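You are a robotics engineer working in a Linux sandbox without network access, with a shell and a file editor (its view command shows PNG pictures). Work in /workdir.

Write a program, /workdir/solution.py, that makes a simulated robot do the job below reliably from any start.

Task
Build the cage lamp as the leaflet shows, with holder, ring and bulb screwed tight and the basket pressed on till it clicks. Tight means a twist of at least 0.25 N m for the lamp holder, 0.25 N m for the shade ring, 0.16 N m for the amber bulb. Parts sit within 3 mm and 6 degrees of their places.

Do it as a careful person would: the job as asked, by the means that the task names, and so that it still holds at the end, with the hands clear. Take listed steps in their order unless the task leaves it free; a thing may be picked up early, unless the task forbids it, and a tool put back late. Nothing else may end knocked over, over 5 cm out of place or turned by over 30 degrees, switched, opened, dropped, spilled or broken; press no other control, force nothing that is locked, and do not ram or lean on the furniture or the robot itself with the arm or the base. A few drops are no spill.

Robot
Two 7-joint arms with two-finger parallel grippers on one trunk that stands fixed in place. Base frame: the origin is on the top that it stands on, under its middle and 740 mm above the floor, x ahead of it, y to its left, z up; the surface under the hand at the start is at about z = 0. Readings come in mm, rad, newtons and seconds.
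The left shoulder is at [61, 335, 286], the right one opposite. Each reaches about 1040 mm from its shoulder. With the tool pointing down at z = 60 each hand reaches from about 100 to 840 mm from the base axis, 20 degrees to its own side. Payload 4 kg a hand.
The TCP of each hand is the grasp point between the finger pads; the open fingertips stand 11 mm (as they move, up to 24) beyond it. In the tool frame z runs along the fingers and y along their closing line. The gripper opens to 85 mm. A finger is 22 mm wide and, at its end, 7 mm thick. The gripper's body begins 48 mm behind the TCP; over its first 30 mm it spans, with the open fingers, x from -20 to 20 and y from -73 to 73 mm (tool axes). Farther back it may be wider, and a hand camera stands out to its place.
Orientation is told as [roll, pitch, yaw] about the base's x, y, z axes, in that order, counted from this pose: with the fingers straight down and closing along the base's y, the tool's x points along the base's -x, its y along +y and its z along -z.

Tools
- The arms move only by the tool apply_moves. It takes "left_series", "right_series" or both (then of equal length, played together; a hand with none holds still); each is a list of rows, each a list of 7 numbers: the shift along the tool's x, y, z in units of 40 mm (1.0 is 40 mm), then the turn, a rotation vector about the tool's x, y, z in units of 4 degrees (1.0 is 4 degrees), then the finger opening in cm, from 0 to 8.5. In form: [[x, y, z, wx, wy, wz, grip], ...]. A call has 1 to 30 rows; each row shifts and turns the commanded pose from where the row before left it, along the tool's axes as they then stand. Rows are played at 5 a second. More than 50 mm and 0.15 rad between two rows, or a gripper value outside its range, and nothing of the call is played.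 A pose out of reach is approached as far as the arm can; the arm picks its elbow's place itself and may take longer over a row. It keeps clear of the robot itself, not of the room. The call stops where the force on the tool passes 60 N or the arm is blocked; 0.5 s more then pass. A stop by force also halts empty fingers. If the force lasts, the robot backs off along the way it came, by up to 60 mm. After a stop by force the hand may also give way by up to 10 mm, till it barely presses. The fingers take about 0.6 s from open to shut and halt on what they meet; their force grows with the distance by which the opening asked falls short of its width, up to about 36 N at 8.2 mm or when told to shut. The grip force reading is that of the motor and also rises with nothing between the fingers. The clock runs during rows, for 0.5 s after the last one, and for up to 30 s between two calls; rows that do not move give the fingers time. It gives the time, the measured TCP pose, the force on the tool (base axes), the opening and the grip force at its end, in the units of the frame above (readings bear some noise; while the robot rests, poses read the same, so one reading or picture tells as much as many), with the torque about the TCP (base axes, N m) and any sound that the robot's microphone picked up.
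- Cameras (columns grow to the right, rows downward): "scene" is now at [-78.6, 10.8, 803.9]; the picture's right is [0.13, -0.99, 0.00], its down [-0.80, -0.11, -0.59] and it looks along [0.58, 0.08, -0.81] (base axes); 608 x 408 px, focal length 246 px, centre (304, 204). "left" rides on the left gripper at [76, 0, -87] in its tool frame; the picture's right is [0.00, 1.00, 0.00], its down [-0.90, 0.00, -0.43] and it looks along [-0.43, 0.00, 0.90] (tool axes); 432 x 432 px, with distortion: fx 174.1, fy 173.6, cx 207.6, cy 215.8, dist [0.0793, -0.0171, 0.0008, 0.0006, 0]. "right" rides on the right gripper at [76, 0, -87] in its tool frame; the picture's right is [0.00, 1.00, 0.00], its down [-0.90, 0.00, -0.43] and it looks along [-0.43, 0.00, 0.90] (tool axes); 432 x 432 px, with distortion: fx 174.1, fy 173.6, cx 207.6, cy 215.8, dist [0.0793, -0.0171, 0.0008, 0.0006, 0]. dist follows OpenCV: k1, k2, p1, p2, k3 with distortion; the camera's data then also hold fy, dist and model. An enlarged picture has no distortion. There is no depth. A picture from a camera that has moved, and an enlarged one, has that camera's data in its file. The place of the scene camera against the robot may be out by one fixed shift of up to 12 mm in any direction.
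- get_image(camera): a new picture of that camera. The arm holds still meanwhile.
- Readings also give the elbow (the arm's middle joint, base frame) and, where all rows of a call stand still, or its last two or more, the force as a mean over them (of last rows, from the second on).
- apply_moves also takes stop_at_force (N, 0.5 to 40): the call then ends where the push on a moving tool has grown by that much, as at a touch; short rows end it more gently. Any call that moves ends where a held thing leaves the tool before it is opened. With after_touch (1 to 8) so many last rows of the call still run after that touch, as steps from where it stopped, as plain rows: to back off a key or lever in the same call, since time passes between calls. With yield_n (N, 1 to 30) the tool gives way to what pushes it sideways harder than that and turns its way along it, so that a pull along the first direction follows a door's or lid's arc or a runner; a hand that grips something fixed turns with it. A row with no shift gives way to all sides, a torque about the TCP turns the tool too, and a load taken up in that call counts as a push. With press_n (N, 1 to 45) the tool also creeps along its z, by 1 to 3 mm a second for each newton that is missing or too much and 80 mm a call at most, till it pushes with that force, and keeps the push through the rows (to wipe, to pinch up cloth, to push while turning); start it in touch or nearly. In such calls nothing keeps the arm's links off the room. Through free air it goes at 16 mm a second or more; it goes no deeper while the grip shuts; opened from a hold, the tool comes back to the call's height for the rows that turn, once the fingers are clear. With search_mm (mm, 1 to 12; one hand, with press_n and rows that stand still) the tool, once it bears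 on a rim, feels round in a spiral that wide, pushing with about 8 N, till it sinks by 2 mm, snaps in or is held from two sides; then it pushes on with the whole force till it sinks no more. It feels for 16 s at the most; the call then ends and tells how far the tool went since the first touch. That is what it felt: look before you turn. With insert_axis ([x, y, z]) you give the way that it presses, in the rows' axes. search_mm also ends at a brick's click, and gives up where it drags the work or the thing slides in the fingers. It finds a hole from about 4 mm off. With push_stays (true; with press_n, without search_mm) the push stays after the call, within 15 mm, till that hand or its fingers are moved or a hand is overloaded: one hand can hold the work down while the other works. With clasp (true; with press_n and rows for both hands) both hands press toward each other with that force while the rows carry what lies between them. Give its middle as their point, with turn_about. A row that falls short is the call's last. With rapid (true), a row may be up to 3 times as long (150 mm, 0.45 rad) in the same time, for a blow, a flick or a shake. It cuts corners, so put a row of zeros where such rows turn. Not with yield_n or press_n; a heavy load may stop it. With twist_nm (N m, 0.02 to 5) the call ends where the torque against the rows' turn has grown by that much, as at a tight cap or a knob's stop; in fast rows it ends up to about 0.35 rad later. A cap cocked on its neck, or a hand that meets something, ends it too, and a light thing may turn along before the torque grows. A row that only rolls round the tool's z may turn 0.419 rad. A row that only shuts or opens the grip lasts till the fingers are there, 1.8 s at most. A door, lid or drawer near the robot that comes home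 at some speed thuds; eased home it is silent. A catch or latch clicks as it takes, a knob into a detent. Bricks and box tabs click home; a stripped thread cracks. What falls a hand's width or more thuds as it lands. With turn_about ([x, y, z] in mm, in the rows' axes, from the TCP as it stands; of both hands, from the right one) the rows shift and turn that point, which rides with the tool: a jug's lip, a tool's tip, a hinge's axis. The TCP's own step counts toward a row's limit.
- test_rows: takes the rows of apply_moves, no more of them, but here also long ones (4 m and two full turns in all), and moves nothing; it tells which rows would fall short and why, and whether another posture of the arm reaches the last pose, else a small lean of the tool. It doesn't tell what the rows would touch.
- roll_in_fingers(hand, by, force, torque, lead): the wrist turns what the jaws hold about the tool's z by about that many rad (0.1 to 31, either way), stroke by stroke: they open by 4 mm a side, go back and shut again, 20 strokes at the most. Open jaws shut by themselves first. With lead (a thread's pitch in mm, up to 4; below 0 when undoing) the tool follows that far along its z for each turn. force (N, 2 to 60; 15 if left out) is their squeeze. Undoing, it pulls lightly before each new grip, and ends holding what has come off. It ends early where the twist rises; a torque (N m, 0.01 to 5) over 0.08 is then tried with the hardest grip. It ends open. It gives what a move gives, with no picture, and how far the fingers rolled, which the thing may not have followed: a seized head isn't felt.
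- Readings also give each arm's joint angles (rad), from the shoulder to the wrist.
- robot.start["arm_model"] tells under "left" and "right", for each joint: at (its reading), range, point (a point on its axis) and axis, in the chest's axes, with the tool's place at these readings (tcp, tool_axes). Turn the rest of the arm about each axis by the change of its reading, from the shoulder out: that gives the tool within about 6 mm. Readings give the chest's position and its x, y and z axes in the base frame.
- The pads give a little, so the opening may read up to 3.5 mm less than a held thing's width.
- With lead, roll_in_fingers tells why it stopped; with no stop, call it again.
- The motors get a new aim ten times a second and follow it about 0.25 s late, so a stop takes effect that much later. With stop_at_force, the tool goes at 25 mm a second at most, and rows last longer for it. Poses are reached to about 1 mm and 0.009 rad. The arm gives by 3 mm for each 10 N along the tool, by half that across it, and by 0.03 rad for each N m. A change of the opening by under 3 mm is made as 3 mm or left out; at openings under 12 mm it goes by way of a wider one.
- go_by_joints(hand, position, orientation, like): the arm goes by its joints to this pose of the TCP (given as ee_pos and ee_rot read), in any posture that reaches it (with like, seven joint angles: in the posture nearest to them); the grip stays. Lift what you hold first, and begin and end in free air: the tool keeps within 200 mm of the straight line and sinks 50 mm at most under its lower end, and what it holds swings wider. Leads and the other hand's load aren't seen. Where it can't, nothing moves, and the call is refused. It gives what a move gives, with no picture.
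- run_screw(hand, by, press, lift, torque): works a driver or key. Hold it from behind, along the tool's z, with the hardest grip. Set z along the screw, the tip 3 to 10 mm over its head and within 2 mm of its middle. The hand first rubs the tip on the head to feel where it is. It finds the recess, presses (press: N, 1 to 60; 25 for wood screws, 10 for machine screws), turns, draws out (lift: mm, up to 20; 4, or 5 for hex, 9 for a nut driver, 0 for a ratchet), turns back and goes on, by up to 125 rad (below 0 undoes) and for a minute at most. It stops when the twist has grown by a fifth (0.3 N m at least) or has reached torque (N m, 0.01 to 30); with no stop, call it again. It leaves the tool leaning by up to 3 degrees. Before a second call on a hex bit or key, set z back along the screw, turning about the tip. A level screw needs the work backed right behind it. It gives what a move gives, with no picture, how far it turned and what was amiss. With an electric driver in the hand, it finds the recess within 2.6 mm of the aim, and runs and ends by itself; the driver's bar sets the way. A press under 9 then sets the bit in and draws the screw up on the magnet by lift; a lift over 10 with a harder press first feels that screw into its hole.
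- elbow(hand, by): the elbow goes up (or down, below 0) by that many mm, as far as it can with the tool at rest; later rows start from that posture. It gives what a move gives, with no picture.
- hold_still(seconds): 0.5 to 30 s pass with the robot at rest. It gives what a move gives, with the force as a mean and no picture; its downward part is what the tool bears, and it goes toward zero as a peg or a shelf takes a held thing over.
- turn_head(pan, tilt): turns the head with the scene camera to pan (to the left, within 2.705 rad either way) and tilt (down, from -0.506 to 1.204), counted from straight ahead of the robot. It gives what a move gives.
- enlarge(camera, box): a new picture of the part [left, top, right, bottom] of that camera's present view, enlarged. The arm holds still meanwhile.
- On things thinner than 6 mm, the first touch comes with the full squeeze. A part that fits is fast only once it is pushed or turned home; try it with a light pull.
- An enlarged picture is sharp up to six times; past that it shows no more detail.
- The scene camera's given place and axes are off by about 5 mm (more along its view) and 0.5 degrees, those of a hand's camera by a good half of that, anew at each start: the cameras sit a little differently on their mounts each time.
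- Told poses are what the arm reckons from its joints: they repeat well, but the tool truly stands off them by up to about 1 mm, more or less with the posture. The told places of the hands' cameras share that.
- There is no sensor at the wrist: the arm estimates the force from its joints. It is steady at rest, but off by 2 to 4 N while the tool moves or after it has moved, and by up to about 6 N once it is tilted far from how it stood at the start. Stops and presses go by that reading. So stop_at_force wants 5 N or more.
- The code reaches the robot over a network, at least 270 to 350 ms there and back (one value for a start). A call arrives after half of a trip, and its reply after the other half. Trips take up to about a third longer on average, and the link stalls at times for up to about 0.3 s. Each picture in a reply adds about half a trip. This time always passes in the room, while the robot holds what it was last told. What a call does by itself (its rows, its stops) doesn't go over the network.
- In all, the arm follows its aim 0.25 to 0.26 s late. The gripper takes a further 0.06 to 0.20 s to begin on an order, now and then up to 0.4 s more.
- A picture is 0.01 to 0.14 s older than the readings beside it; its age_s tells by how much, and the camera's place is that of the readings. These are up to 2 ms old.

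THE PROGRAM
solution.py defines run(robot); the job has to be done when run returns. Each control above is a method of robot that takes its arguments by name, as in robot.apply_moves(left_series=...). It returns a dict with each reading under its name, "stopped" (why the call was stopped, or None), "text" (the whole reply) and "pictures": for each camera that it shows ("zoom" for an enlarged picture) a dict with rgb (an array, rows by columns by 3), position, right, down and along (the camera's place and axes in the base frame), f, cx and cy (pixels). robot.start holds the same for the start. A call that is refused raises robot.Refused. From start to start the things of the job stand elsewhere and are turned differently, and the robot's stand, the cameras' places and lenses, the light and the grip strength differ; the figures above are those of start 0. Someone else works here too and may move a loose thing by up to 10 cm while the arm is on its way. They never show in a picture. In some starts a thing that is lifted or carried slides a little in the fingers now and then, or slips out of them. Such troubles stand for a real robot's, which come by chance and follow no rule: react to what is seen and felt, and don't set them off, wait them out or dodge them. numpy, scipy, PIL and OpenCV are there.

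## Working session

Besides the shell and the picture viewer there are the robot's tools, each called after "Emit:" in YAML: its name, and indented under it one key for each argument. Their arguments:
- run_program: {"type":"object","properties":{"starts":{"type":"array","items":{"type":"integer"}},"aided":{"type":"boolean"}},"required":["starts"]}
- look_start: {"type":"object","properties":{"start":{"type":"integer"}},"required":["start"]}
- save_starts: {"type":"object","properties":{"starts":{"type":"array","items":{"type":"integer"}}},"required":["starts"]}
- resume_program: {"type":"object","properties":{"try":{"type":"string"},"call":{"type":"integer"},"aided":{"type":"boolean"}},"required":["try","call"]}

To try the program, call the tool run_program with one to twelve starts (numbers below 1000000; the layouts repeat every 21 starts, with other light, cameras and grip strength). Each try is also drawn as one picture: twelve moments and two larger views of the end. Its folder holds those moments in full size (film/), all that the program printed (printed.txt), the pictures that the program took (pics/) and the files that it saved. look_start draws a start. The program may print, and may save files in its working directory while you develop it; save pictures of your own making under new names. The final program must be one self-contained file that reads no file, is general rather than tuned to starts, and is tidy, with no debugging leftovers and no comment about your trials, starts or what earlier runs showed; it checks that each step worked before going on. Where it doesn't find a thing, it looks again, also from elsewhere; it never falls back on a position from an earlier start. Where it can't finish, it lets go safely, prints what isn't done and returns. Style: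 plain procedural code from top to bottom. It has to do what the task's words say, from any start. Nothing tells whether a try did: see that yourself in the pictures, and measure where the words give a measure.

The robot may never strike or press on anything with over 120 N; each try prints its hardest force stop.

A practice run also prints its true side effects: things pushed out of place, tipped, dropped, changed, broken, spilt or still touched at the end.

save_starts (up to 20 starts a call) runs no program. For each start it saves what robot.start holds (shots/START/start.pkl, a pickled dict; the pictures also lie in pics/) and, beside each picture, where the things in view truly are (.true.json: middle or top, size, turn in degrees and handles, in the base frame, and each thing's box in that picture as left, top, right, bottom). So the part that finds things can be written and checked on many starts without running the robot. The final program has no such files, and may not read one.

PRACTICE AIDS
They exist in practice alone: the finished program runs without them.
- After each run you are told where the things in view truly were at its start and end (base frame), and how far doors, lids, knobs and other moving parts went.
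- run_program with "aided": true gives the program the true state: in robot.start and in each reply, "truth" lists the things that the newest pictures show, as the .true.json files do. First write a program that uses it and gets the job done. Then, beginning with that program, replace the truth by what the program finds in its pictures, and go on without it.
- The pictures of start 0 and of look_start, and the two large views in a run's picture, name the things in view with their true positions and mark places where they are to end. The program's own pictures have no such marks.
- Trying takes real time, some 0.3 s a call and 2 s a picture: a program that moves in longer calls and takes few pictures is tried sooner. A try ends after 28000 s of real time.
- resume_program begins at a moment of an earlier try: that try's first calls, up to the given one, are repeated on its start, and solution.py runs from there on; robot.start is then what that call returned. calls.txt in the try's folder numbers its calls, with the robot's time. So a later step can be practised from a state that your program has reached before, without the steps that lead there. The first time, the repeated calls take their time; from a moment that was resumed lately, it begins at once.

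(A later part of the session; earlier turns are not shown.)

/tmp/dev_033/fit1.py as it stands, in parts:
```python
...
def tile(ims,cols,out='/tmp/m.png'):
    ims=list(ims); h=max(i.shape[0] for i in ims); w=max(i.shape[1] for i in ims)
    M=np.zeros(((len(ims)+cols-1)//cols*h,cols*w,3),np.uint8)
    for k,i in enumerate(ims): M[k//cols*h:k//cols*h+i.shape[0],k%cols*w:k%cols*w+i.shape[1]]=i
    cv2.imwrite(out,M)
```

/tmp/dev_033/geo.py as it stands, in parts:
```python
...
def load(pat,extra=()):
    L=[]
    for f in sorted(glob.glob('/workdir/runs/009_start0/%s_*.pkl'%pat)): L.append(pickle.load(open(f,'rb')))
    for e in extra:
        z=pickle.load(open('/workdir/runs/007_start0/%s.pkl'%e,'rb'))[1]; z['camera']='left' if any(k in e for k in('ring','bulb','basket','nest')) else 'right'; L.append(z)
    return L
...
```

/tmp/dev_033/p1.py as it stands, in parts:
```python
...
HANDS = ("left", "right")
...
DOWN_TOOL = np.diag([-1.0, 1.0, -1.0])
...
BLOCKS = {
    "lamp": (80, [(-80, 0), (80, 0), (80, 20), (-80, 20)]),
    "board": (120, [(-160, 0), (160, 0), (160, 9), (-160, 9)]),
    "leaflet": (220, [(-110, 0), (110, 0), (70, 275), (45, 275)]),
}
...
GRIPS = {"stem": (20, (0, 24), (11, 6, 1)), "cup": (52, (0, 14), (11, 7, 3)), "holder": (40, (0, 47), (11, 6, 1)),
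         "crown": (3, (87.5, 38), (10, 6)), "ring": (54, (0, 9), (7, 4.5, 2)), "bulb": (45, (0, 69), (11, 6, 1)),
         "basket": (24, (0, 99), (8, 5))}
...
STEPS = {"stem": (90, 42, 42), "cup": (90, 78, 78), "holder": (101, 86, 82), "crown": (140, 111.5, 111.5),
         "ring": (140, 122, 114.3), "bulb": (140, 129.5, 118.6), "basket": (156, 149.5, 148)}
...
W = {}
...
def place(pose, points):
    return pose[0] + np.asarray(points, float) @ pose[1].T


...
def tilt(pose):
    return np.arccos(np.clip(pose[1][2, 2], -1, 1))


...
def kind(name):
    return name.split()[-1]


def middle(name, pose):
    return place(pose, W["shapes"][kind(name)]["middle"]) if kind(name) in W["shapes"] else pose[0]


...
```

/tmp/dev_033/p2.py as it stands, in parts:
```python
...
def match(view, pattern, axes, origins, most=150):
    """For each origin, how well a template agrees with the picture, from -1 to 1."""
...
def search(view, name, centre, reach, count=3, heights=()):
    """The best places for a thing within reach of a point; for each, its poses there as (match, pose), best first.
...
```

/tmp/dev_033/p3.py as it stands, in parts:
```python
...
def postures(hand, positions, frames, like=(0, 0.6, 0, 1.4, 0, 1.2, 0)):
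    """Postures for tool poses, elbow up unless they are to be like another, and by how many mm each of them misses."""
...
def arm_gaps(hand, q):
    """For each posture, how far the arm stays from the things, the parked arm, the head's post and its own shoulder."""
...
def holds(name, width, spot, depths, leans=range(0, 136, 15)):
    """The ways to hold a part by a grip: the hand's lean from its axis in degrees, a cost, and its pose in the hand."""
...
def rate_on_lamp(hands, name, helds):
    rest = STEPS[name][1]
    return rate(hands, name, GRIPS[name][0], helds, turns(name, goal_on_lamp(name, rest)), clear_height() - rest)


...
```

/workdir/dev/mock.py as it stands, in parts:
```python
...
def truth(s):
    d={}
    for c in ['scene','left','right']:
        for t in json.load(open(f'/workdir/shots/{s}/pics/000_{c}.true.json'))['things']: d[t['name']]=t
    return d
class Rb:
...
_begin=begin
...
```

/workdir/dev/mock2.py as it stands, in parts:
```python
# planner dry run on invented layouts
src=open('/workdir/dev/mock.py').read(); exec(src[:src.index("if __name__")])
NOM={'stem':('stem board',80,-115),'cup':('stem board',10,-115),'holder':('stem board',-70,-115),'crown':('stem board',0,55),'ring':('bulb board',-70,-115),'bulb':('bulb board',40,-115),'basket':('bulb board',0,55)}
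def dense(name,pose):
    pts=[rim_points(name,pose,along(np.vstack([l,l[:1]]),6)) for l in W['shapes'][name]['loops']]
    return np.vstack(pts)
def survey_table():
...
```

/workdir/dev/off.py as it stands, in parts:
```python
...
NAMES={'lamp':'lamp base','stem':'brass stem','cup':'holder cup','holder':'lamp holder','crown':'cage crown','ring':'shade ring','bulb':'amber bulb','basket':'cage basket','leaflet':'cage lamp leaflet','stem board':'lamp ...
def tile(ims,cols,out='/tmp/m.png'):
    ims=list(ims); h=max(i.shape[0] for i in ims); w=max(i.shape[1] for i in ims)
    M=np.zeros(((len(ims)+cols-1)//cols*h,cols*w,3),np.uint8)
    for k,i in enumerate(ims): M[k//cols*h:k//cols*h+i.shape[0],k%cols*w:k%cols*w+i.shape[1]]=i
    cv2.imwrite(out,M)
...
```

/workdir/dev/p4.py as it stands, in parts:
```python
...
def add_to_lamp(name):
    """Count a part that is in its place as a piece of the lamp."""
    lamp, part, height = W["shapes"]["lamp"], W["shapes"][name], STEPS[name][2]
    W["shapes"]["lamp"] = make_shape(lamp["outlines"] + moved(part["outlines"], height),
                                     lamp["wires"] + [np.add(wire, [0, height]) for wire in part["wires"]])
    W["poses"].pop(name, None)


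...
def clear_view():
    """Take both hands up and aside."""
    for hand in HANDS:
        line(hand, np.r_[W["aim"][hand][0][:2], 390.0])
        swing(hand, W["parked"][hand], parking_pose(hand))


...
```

View /workdir/runs/034_start237/film.png

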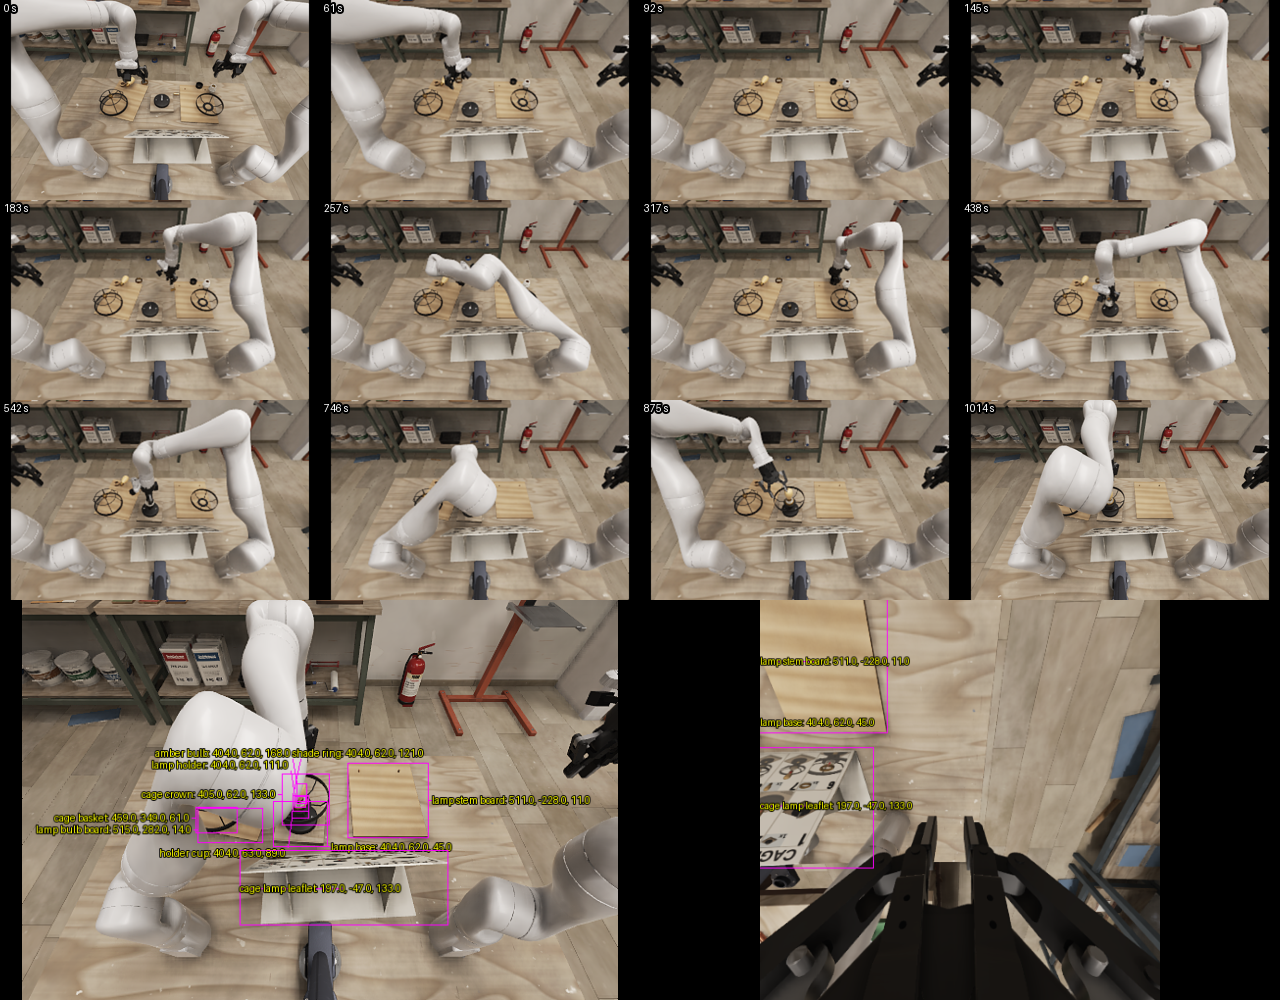

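View /workdir/runs/034_start238/film.png

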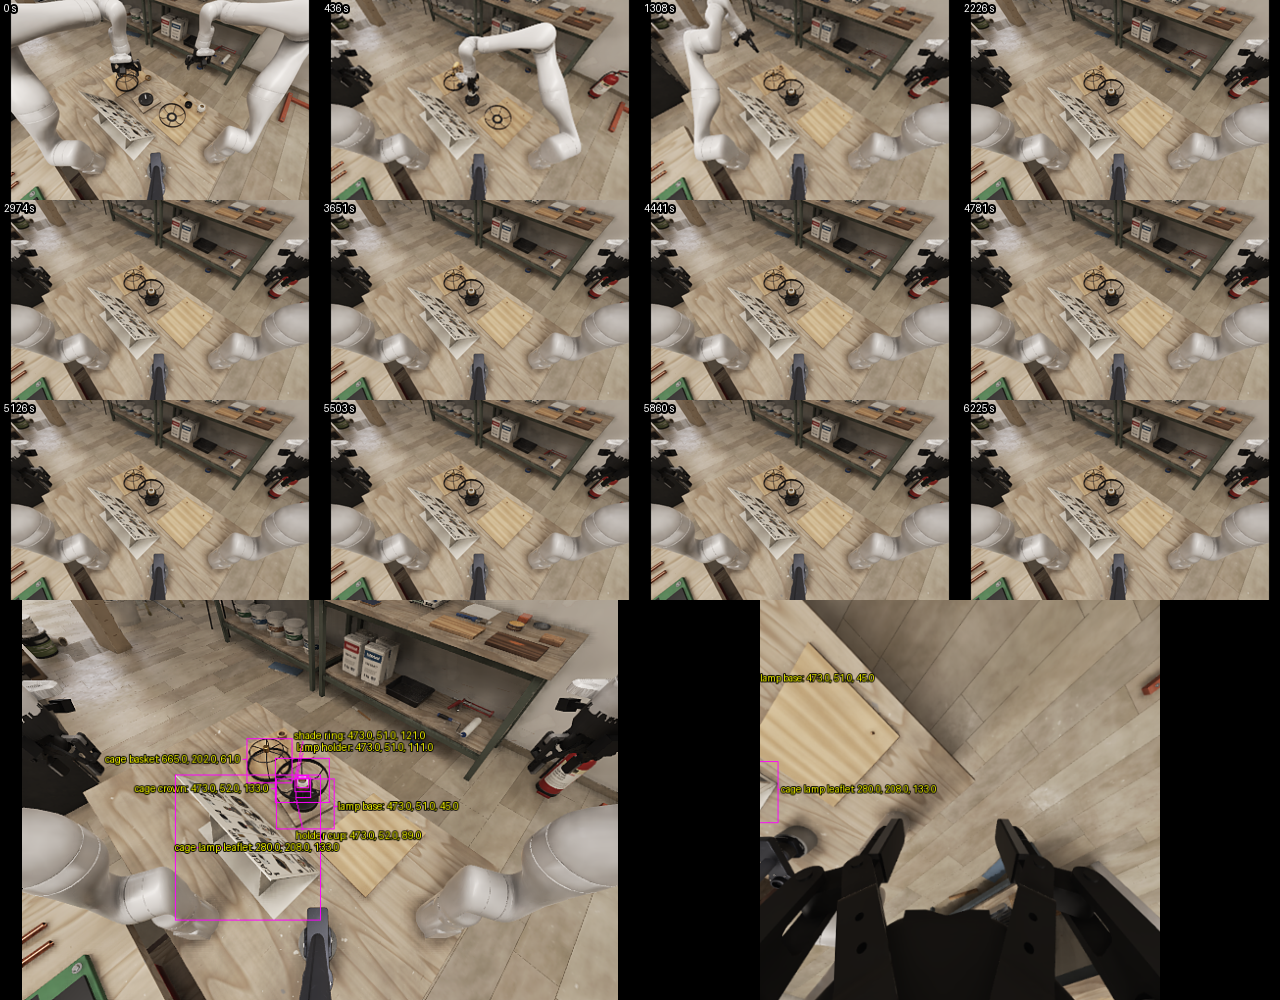

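```bash
cd /workdir; sed -n 60,118p dev/p3.py; ls runs/034_start238/pics/*.png | wc -l; grep -n "" runs/034_start238/calls.txt | sed -n 395,470p | awk '{printf "%s %s %s; ", $1,$2,$4}'
```

```text
    return gap.reshape(points.shape[:-1])


def hand_gaps(positions, frames, points, skip=(), floor_bonus=0.0):
    """For each tool pose, the least gap of the points that ride with the tool."""
    return np.concatenate([np.zeros(0)] + [
        gaps(positions[i:i + 300, None] + points @ frames[i:i + 300].transpose(0, 2, 1), skip, floor_bonus).min(1)
        for i in range(0, len(positions), 300)])


def arm_points(hand, q):
    """Points along the middle of the upper arm, forearm and hand."""
    points, _, p, R = chain(hand, q)
    corners = np.stack([points[:, 1], points[:, 3], points[:, 5], p - 60 * R[:, :, 2]], 1)
    shares = np.linspace(0.15, 1, 6)[:, None, None, None]
    return (corners[:, :-1] * (1 - shares) + corners[:, 1:] * shares).transpose(1, 2, 0, 3).reshape(len(p), -1, 3)


def arm_gaps(hand, q):
    """For each posture, how far the arm stays from the things, the parked arm, the head's post and its own shoulder."""
    own = arm_points(hand, q)
    other = arm_points(HANDS[hand == "left"], W["parked"][HANDS[hand == "left"]])[0]
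    apart = np.linalg.norm(own[:, :, None] - other, axis=3).min((1, 2)) - 170
    post = np.linalg.norm(own[:, :, :2] + [30, 0], axis=2).min(1) - 170
    shoulder = np.linalg.norm(own[:, 11:, :2] - W["arm"][hand]["point"][1, :2], axis=2).min(1) - 135
    things = np.min([gaps(own[:, :12] + 48 * side).min(1) for side in np.r_[np.eye(3), -np.eye(3)]], 0) - 10
    return np.min([apart, post, shoulder, things], 0)


def holds(name, width, spot, depths, leans=range(0, 136, 15)):
    """The ways to hold a part by a grip: the hand's lean from its axis in degrees, a cost, and its pose in the hand."""
    ways, (y, z) = [], spot
    for lean in leans:
        for side in (1, -1) if lean % 180 else (1,):
            axes = turn([0, side * np.radians(lean), 0]) * [1, -1, -1]
            for offset in {y, -y}:
                for rank, depth in enumerate(depths):
                    held = UP * (finger_reach(width) - depth) - axes @ [0, offset, z], axes
                    if lean == 180 or distance(name, held, hand_points(width + 8)).min() > 1.5:
                        ways.append((lean, rank + (0.5 if side < 0 else 0), held))
    return ways


def turns(name, pose):
    """A pose turned about its own axis in all the ways that come to the same."""
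    poses = [(pose[0], pose[1] @ about_z(a)) for a in np.radians(np.arange(0, 360, 60 if name in SPOKES else 15))]
    return poses + [flipped(name, p) for p in poses if name in ("stem", "ring") and tilt(pose) > 0.6]


def rate(hands, name, width, helds, targets, lift=60.0):
    """Rate having the part at each target, held in each way by each hand, with fingers that open there.

    Returns (cost, hand, index of the way, tool pose, opening) for those that the arm reaches freely, cheapest first.
    """
    pairs = [(i, compose(target, inverse(held))) for i, held in enumerate(helds) for target in targets]
    pairs = [pair for pair in pairs if pair[1][1][2, 2] < 0.1]
    if not pairs:
        return []
    ways, p, R = (np.array(column) for column in zip(*[(i, *pose) for i, pose in pairs]))
2023
395:395 757.0 enlarge; 396:396 757.5 enlarge; 397:397 758.0 enlarge; 398:398 758.4 enlarge; 399:399 758.9 enlarge; 400:400 766.0 go_by_joints; 401:401 766.3 enlarge; 402:402 771.4 apply_moves; 403:403 773.2 go_by_joints; 404:404 773.5 enlarge; 405:405 776.3 enlarge; 406:406 777.8 enlarge; 407:407 779.3 enlarge; 408:408 780.8 enlarge; 409:409 785.3 enlarge; 410:410 787.0 enlarge; 411:411 792.1 go_by_joints; 412:412 792.4 enlarge; 413:413 795.3 enlarge; 414:414 796.8 enlarge; 415:415 798.3 enlarge; 416:416 799.6 enlarge; 417:417 804.2 enlarge; 418:418 806.0 enlarge; 419:419 815.5 go_by_joints; 420:420 815.8 enlarge; 421:421 818.6 enlarge; 422:422 820.1 enlarge; 423:423 821.7 enlarge; 424:424 823.3 enlarge; 425:425 828.2 enlarge; 426:426 829.9 enlarge; 427:427 837.1 go_by_joints; 428:428 837.4 get_image; 429:429 837.9 enlarge; 430:430 838.4 enlarge; 431:431 838.8 enlarge; 432:432 839.3 enlarge; 433:433 839.8 enlarge; 434:434 840.2 enlarge; 435:435 840.7 enlarge; 436:436 841.2 enlarge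; 437:437 841.6 enlarge; 438:438 848.0 go_by_joints; 439:439 848.3 enlarge; 440:440 853.1 go_by_joints; 441:441 853.4 enlarge; 442:442 855.9 enlarge; 443:443 857.3 enlarge; 444:444 858.6 enlarge; 445:445 860.0 enlarge; 446:446 864.0 enlarge; 447:447 865.5 enlarge; 448:448 870.9 go_by_joints; 449:449 871.2 enlarge; 450:450 873.8 enlarge; 451:451 875.2 enlarge; 452:452 876.6 enlarge; 453:453 877.9 enlarge; 454:454 882.0 enlarge; 455:455 883.5 enlarge; 456:456 890.5 go_by_joints; 457:457 890.8 enlarge; 458:458 893.3 enlarge; 459:459 894.7 enlarge; 460:460 896.2 enlarge; 461:461 897.7 enlarge; 462:462 901.9 enlarge; 463:463 903.4 enlarge; 464:464 913.4 go_by_joints; 465:465 913.6 get_image; 466:466 914.1 enlarge; 467:467 914.6 enlarge; 468:468 915.1 enlarge; 469:469 915.6 enlarge; 470:470 916.0 enlarge; 
```

```bash
cd /workdir; python3 - <<'EOF'
import json,glob,numpy as np,cv2
d='runs/034_start238/pics/'
out=[]
for f in sorted(glob.glob(d+'*.json'),key=lambda f:int(f.split('/')[-1].split('_')[0])):
    n=int(f.split('/')[-1].split('_')[0])
    if n>405: break
    j=json.load(open(f)); 
    j=j.get('camera',j) if isinstance(j.get('camera'),dict) else j
    p=np.array(j['position']); R=np.array([j['right'],j['down'],j['along']]); v=R@(np.array([850,212,32.])-p)
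    im=cv2.imread(f[:-4]+'png'); u=v[:2]/v[2]*j['f']+[j['cx'],j['cy']]
    if v[2]>0 and 0<u[0]<im.shape[1] and 0<u[1]<im.shape[0]:
        h=max(int(110*j['f']/v[2]),10); c=cv2.getRectSubPix(im,(2*h,2*h),tuple(map(float,u))); c=cv2.resize(c,(200,200)); cv2.putText(c,str(n),(3,16),0,.55,(0,0,255),2); out.append(c)
print(len(out))
M=np.zeros(((len(out)+5)//6*200,1200,3),np.uint8)
for k,c in enumerate(out): M[k//6*200:k//6*200+200,k%6*200:k%6*200+200]=c
cv2.imwrite('/tmp/m.png',M)
EOF
```

```text
11
```

View /tmp/m.png

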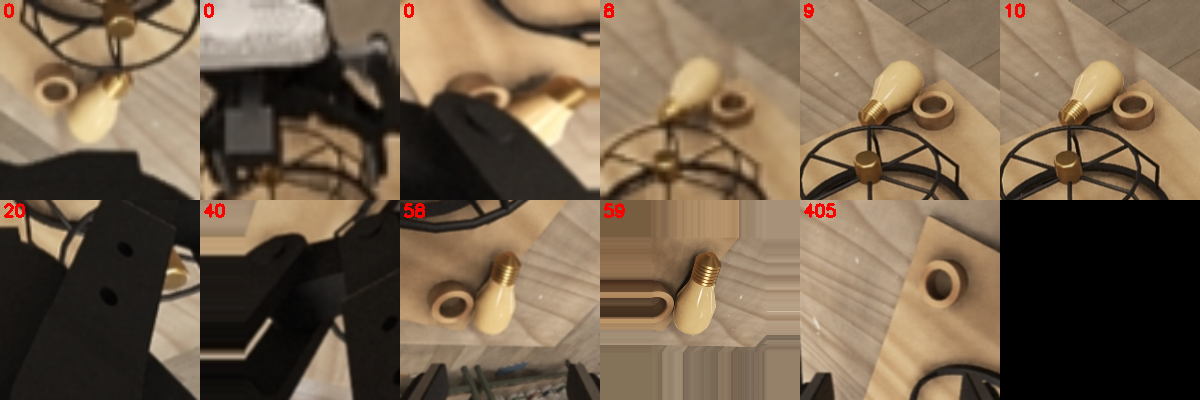

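```bash
cd /workdir; sed -n 52,72p runs/034_start238/calls.txt | tr '\n' ';'; ls runs/034_start238/film; python3 - <<'EOF'
import json,glob,numpy as np,cv2
d='runs/034_start238/'
fs=sorted(glob.glob(d+'film/*'))
ims=[cv2.imread(f) for f in fs if f.endswith(('png','jpg'))][:2]
print([i.shape for i in ims])
a=[cv2.resize(i[100:220,200:340],None,fx=4,fy=4,interpolation=cv2.INTER_CUBIC) for i in ims]
b=[cv2.resize(cv2.imread(d+'pics/%03d_zoom.png'%n),(560,560)) for n in (58,59)]
cv2.imwrite('/tmp/m.png',np.vstack([np.hstack(a),np.hstack(b)]))
EOF
grep -l "" runs/0[23]*/log.txt | while read f; do s=$(echo $f | sed 's/.*start\([0-9]*\).*/\1/'); if [ $((s%21)) = 7 ]; then echo $f; grep -A12 "^> secure_bulb" $f | grep -E "locate|take|look_over|mount" | cut -c1-200; grep "~ moved amber" $f | head -3; fi; done
```

```text
52 143.4 s enlarge;53 146.7 s apply_moves;54 150.1 s go_by_joints;55 150.4 s enlarge;56 153.2 s enlarge;57 156.1 s apply_moves;58 157.4 s apply_moves;59 160.3 s apply_moves;60 160.6 s enlarge;61 162.3 s apply_moves;62 164.8 s apply_moves;63 166.6 s apply_moves;64 166.9 s enlarge;65 181.1 s go_by_joints;66 184.3 s apply_moves;67 185.6 s apply_moves;68 187.8 s apply_moves;69 195.3 s go_by_joints;70 195.6 s enlarge;71 197.0 s enlarge;72 202.3 s apply_moves;00_0s.png
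01_436s.png
02_1308s.png
03_2226s.png
04_2974s.png
05_3651s.png
06_4441s.png
07_4781s.png
08_5126s.png
09_5503s.png
10_5860s.png
11_6225s.png
[(400, 640, 3), (400, 640, 3)]
runs/025_start133/log.txt
~ moved amber bulb [850.0, 212.0, 32.0] 155.0 -> [849.0, 210.0, 31.0] -117.0 t 90
runs/029_start175/log.txt
> look_over bulb call 43
= locate right bulb R014_locate True o[805.0, 234.5, 31.6] m[849.4, 212.6, 31.6] t90.0 h-26 TRUE bulb [850.0, 212.0, 32.0] y155.0 t90
> take bulb call 48
> plan_take bulb call 48
= plan_take bulb  left [861.3, 210.8, 45.1] z[0.35, -0.42, -0.84] w65/45 lean120
> look_over bulb call 48
~ moved amber bulb [850.0, 212.0, 32.0] 155.0 -> [851.0, 212.0, 31.0] -138.0 t 90
~ moved amber bulb [851.0, 212.0, 31.0] -138.0 -> [850.0, 212.0, 50.0] -132.0 t 90
~ moved amber bulb [850.0, 212.0, 50.0] -132.0 -> [850.0, 212.0, 90.0] -131.0 t 90
runs/032_start196/log.txt
> look_over bulb call 43
= locate right bulb R014_locate True o[805.8, 235.1, 31.6] m[850.1, 212.9, 31.6] t90.0 h-27 TRUE bulb [850.0, 212.0, 32.0] y155.0 t90
> take bulb call 48
> plan_take bulb call 48
= plan_take bulb  left [861.9, 211.0, 45.1] z[0.35, -0.42, -0.84] w65/45 lean120
> look_over bulb call 48
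~ moved amber bulb [850.0, 212.0, 32.0] 155.0 -> [850.0, 212.0, 32.0] -141.0 t 90
~ moved amber bulb [850.0, 212.0, 32.0] -141.0 -> [851.0, 212.0, 51.0] -149.0 t 90
~ moved amber bulb [851.0, 212.0, 51.0] -149.0 -> [851.0, 212.0, 92.0] -146.0 t 90
runs/033_start217/log.txt
> look_over bulb call 43
= locate right bulb R014_locate True o[805.1, 233.3, 31.6] m[849.4, 211.3, 31.6] t90.0 h-26 TRUE bulb [850.0, 212.0, 32.0] y155.0 t90
> mount stem call 48
> take stem call 48
> plan_take stem call 48
= plan_take stem  right [525.2, -271.8, 27.6] z[-0.5, 0.5, -0.71] w40/20 lean45
> look_over stem call 48
~ moved amber bulb [850.0, 212.0, 32.0] 155.0 -> [849.0, 209.0, 31.0] -117.0 t 90
```

View /tmp/m.png

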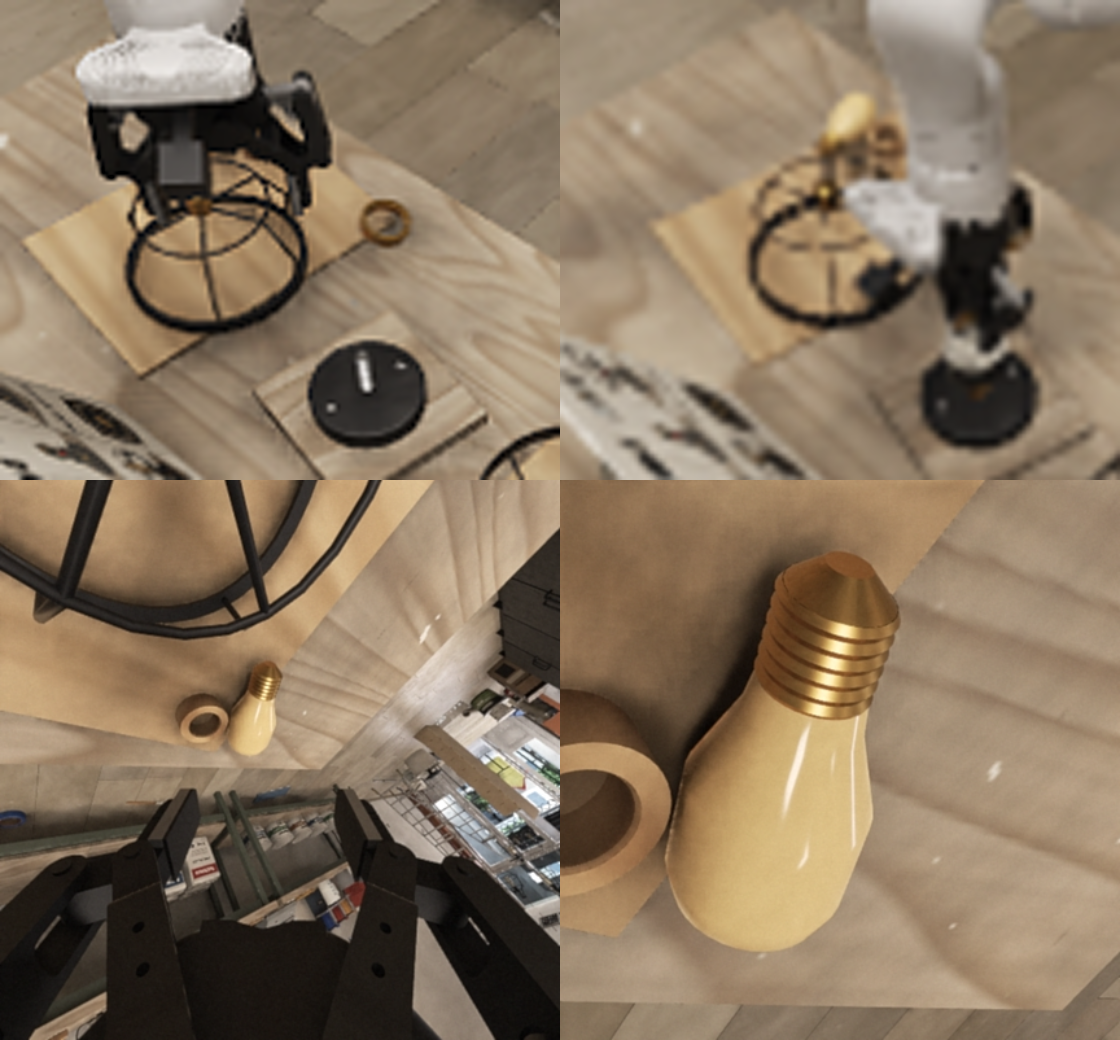

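```bash
cd /workdir; cat > /tmp/m3.py <<'EOF'
src=open('/workdir/dev/mock2.py').read(); exec(src[:src.rindex("if __name__")])
ims=[]
for seed in map(int,sys.argv[1:]):
    W.clear(); s=seed%21; r=Rb(s); _begin(r); W['T']=truth(s); W['seed']=seed; survey_table()
    im=np.full((450,600,3),255,np.uint8); px=lambda P:np.c_[300-P[:,1]/2,500-P[:,0]/2].round().astype(int)
    for n,p in W['poses'].items():
        if kind(n) in BLOCKS:
            h,side=BLOCKS[kind(n)]; y=side[1][0]; cv2.polylines(im,[px(place(p,[(-h,-y,0),(h,-y,0),(h,y,0),(-h,y,0)]))],True,(0,128,0))
        if kind(n) in W['shapes']:
            for u in px(dense(kind(n),p)): cv2.circle(im,tuple(u),0,(0,0,0))
            cv2.putText(im,n[:4],tuple(px(middle(n,p)[None])[0]+[8,-8]),0,.4,(0,0,255))
    cv2.putText(im,str(seed),(5,20),0,.7,(255,0,0),2); ims.append(im)
    print(seed,{n:(middle(n,p).round().astype(int).tolist(),round(np.degrees(tilt(p)))) for n,p in W['poses'].items() if n in STEPS or n=='lamp'})
tile(ims,2)
EOF
python3 /tmp/m3.py 66 76 108 73 115; for f in runs/03[23]*/log.txt; do s=$(echo $f | sed 's/.*start\([0-9]*\).*/\1/'); if [ $((s%21)) = 6 ]; then echo $f; grep "> mount" $f; fi; done
```

```text
66 {'lamp': ([541, 26, 55], 0), 'crown': ([433, -272, 30], 0), 'basket': ([455, 297, 61], 0), 'bulb': ([582, 296, 32], 90), 'holder': ([590, -307, 36], 107), 'cup': ([489, -144, 20], 0), 'ring': ([605, 224, 16], 0), 'stem': ([613, -273, 19], 90)}
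76 {'lamp': ([508, 43, 55], 0), 'crown': ([429, -210, 30], 0), 'basket': ([442, 280, 61], 0), 'bulb': ([639, 292, 32], 90), 'holder': ([636, -258, 36], 71), 'cup': ([625, -153, 21], 0), 'ring': ([574, 187, 16], 0), 'stem': ([756, 48, 18], 0)}
108 {'lamp': ([591, 2, 55], 0), 'crown': ([449, -211, 30], 0), 'basket': ([445, 391, 61], 0), 'bulb': ([600, 359, 32], 90), 'holder': ([595, -552, 29], 0), 'cup': ([686, -141, 20], 0), 'ring': ([614, 242, 16], 0), 'stem': ([686, -264, 19], 90)}
73 {'lamp': ([394, 29, 55], 0), 'crown': ([264, -168, 30], 0), 'basket': ([663, 321, 61], 0), 'bulb': ([742, 64, 32], 90), 'holder': ([293, -335, 38], 0), 'cup': ([468, -444, 12], 0), 'ring': ([967, 42, 6], 0), 'stem': ([409, -100, 18], 0)}
115 {'lamp': ([460, 13, 55], 0), 'crown': ([235, -153, 30], 0), 'basket': ([735, 172, 61], 0), 'bulb': ([915, 331, 23], 90), 'holder': ([331, -309, 38], 0), 'cup': ([441, -292, 20], 0), 'ring': ([903, 40, 7], 0), 'stem': ([494, -276, 18], 0)}
runs/032_start195/log.txt
> mount stem call 46
> mount cup call 91
> mount holder call 115
> mount crown call 278
> mount ring call 304
> mount bulb call 400
> mount basket call 499
```

View /tmp/m.png

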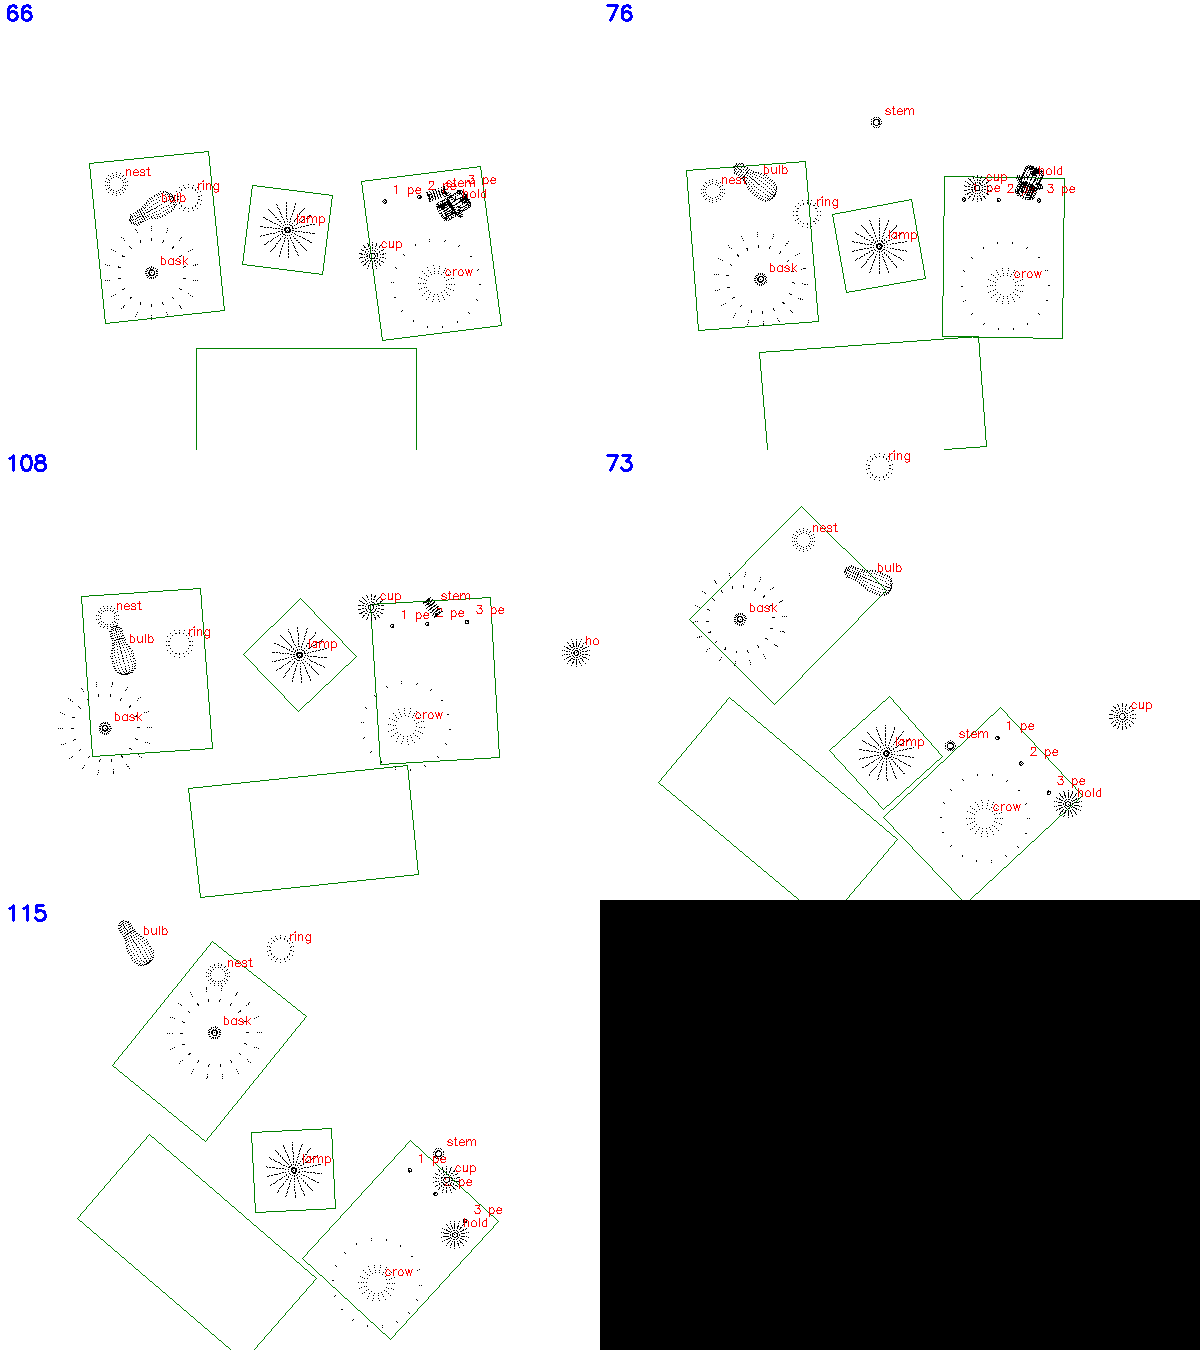

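```bash
cd /workdir; export OMP_NUM_THREADS=1 OPENBLAS_NUM_THREADS=1; cat > /tmp/m4.py <<'EOF'
src=open('/workdir/dev/mock2.py').read(); exec(src[:src.rindex("if __name__")])
def setup(seed):
    W.clear(); s=seed%21; r=Rb(s); _begin(r); W['T']=truth(s); W['seed']=seed; survey_table(); clear_view()
setup(108)
for n in list(STEPS)[:-1]: add_to_lamp(n)
helds=[w[2] for w in holds('basket',*GRIPS['basket'],leans=(0,))]
for xy in [(591,2),(640,2),(640,-60),(600,-100),(380,60),(350,30),(340,-30),(400,120),(400,-120)]:
    W['poses']['lamp']=np.r_[xy,0.],W['poses']['lamp'][1]
    print(xy,[len(rate_on_lamp([h],'basket',helds)) for h in HANDS])
    for h in HANDS:
        P=np.array([[*xy,z] for z in (130,240,300,340,380)],float); q,m=postures(h,P,np.tile(DOWN_TOOL,(5,1,1))); print('   ',h,m.round(1),arm_gaps(h,q).round(),q[:,3].round(2),q[:,5].round(2))
EOF
python3 /tmp/m4.py
```

```text
(591, 2) [0, 0]
    left [ 0.   0.   0.   0.  67.3] [30. 30. 30. 30. 30.] [1.02 0.8  0.6  0.37 0.23] [1.22 1.51 1.71 1.88 2.02]
    right [ 0.   0.   0.   0.  75.6] [30. 30. 30. 30. 30.] [1.01 0.79 0.58 0.34 0.23] [1.23 1.52 1.72 1.9  2.02]
(640, 2) [0, 0]
    left [  0.    0.  101.  150.6 199.1] [30. 30. 30. 30. 30.] [0.76 0.45 0.23 0.23 0.23] [1.36 1.69 2.02 2.02 2.02]
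    right [  0.    0.  109.2 157.5 204.8] [30. 30. 29. 29. 29.] [0.74 0.43 0.23 0.23 0.23] [1.37 1.7  2.02 2.02 2.02]
(640, -60) [0, 0]
    left [  0.  169.7 213.2 246.3 281.3] [30. 30. 30. 30. 30.] [0.46 0.23 0.23 0.23 0.23] [1.52 2.02 2.02 2.02 2.02]
    right [  0.    0.    0.   52.8 121.5] [30. 30. 30. 30. 30.] [0.93 0.69 0.45 0.23 0.23] [1.27 1.56 1.78 2.02 2.02]
(600, -100) [0, 12]
    left [  0.   86.5 186.3 222.9 260.7] [30. 30. 30. 30. 30.] [0.55 0.23 0.23 0.23 0.23] [1.47 1.91 2.02 2.02 2.02]
    right [0. 0. 0. 0. 0.] [30. 30. 30. 30. 30.] [1.21 1.02 0.85 0.7  0.5 ] [1.12 1.4  1.58 1.72 1.88]
(380, 60) [12, 10]
    left [0. 0. 0. 0. 0.] [30. 30. 30. 30. 30.] [1.86 1.68 1.55 1.44 1.32] [0.81 1.13 1.31 1.44 1.56]
    right [0. 0. 0. 0. 0.] [30. 30. 30. 30. 30.] [1.55 1.38 1.24 1.13 1.  ] [0.96 1.25 1.42 1.54 1.67]
(350, 30) [12, 10]
    left [0. 0. 0. 0. 0.] [30. 30. 30. 30. 30.] [1.86 1.68 1.55 1.45 1.33] [0.81 1.13 1.31 1.44 1.56]
    right [0. 0. 0. 0. 0.] [30. 30. 30. 30. 30.] [1.71 1.53 1.4  1.29 1.17] [0.88 1.19 1.36 1.48 1.61]
(340, -30) [10, 10]
    left [0. 0. 0. 0. 0.] [30. 30. 30. 30. 30.] [1.73 1.55 1.42 1.31 1.19] [0.87 1.18 1.36 1.48 1.6 ]
    right [0. 0. 0. 0. 0.] [30. 30. 30. 30. 30.] [1.88 1.71 1.57 1.47 1.35] [0.8  1.13 1.31 1.43 1.56]
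(400, 120) [12, 10]
    left [0. 0. 0. 0. 0.] [30. 30. 30. 30. 30.] [1.92 1.74 1.61 1.5  1.39] [0.77 1.11 1.3  1.42 1.55]
    right [0. 0. 0. 0. 0.] [30. 30. 30. 30. 30.] [1.31 1.13 0.97 0.84 0.67] [1.08 1.36 1.54 1.66 1.81]
(400, -120) [10, 10]
    left [0. 0. 0. 0. 0.] [30. 30. 30. 30. 30.] [1.31 1.13 0.97 0.84 0.67] [1.08 1.36 1.54 1.66 1.81]
    right [0. 0. 0. 0. 0.] [30. 30. 30. 30. 30.] [1.92 1.74 1.61 1.5  1.39] [0.77 1.11 1.3  1.42 1.55]
```

```bash
cd /workdir; python3 - <<'EOF'
import glob,re,math
n=0
for f in sorted(glob.glob('runs/0[123]*/log.txt')):
    n+=1; lastcall=''
    for l in open(f):
        m=re.match(r'  (\d+) t(\d+)',l)
        if m: lastcall=m.group(0)
        m=re.match(r'~ moved (.*?) \[(.*?)\] \S+ -> \[(.*?)\]',l)
        if m:
            a=eval(m.group(2)); b=eval(m.group(3))
            if math.dist(a[:2],b[:2])>25 and abs(a[2]-b[2])<12 and (m.group(1) not in('amber bulb',)): print(f[5:-8],m.group(1),a[:2],b[:2],round(math.dist(a[:2],b[:2])),lastcall)
print(n)
EOF
```

```text
025_start139 cage crown (447.0, -225.0) (474.0, -223.0) 27   44 t126
025_start139 cage crown (474.0, -223.0) (515.0, -221.0) 41   45 t128
025_start142 cage basket (239.0, 263.0) (161.0, 240.0) 81   171 t341
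029_start181 cage crown (447.0, -225.0) (494.0, -251.0) 54   60 t153
78
```

```bash
cd /workdir; python3 - <<'EOF'
import glob,re,math,json
def truth(s):
    d={}
    for c in ['scene','left','right']:
        for t in json.load(open(f'/workdir/shots/{s}/pics/000_{c}.true.json'))['things']: d[t['name']]=t
    return d
TN = {'lamp': 'lamp base', 'stem': 'brass stem', 'cup': 'holder cup', 'holder': 'lamp holder', 'crown': 'cage crown', 'ring': 'shade ring', 'bulb': 'amber bulb', 'basket': 'cage basket'}
n=0
for f in sorted(glob.glob('runs/0[123]*/log.txt')):
    s=int(re.search(r'start(\d+)',f).group(1)); T=truth(s%21); txt=open(f).read()
    if 'survey_table' not in txt: continue
    n+=1
    for k,v in TN.items():
        ms=re.findall(r'TRUE %s (\[.*?\])'%k,txt)
        if k!='lamp': ms=ms[:1]+re.findall(r'= locate \w+ %s .*TRUE %s (\[.*?\])'%(k,k),txt)[:1]
        far=[eval(m) for m in ms if v in T and math.dist(eval(m)[:2],T[v]['centre'][:2])>25]
        if far: print(f[5:-8],k,T[v]['centre'][:2],'->',far[0],round(math.dist(far[0][:2],T[v]['centre'][:2])))
print(n)
EOF
sed -n 1,50p runs/034_start242/calls.txt | tr '\n' ';'
```

```text
017_start0 lamp [460.0, 22.0] -> [525.0, 89.0, 45.0] 93
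025_start139 crown [447.0, -225.0] -> [527.0, -220.0, 30.0] 80
025_start145 bulb [614.0, 300.0] -> [544.0, 380.0, 22.0] 106
027_start155 bulb [623.0, 326.0] -> [558.0, 342.0, 32.0] 67
027_start162 bulb [678.0, 212.0] -> [-1084.0, -1744.0, -719.0] 2633
027_start166 bulb [614.0, 300.0] -> [432.0, 505.0, 23.0] 274
029_start181 crown [447.0, -225.0] -> [494.0, -251.0, 30.0] 54
69
1 2.0 s apply_moves;2 8.4 s go_by_joints;3 9.8 s apply_moves;4 16.4 s go_by_joints;5 17.7 s turn_head;6 18.1 s get_image;7 18.5 s enlarge;8 19.0 s enlarge;9 19.5 s enlarge;10 20.0 s enlarge;11 20.6 s enlarge;12 21.1 s enlarge;13 21.5 s enlarge;14 22.0 s enlarge;15 22.5 s enlarge;16 50.5 s go_by_joints;17 50.9 s enlarge;18 51.3 s enlarge;19 51.9 s enlarge;20 52.5 s enlarge;21 56.0 s go_by_joints;22 56.3 s enlarge;23 61.1 s go_by_joints;24 61.5 s enlarge;25 65.7 s go_by_joints;26 66.0 s enlarge;27 70.7 s go_by_joints;28 71.1 s enlarge;29 74.8 s go_by_joints;30 75.1 s enlarge;31 85.6 s go_by_joints;32 96.3 s go_by_joints;33 96.6 s enlarge;34 97.1 s enlarge;35 101.1 s go_by_joints;36 101.4 s enlarge;37 106.2 s go_by_joints;38 106.6 s enlarge;39 110.7 s go_by_joints;40 111.0 s enlarge;41 115.7 s go_by_joints;42 116.1 s enlarge;43 119.7 s go_by_joints;44 120.0 s enlarge;45 125.4 s apply_moves;46 127.2 s go_by_joints;47 128.5 s go_by_joints;48 128.8 s enlarge;49 130.2 s enlarge;50 135.6 s apply_moves;
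```

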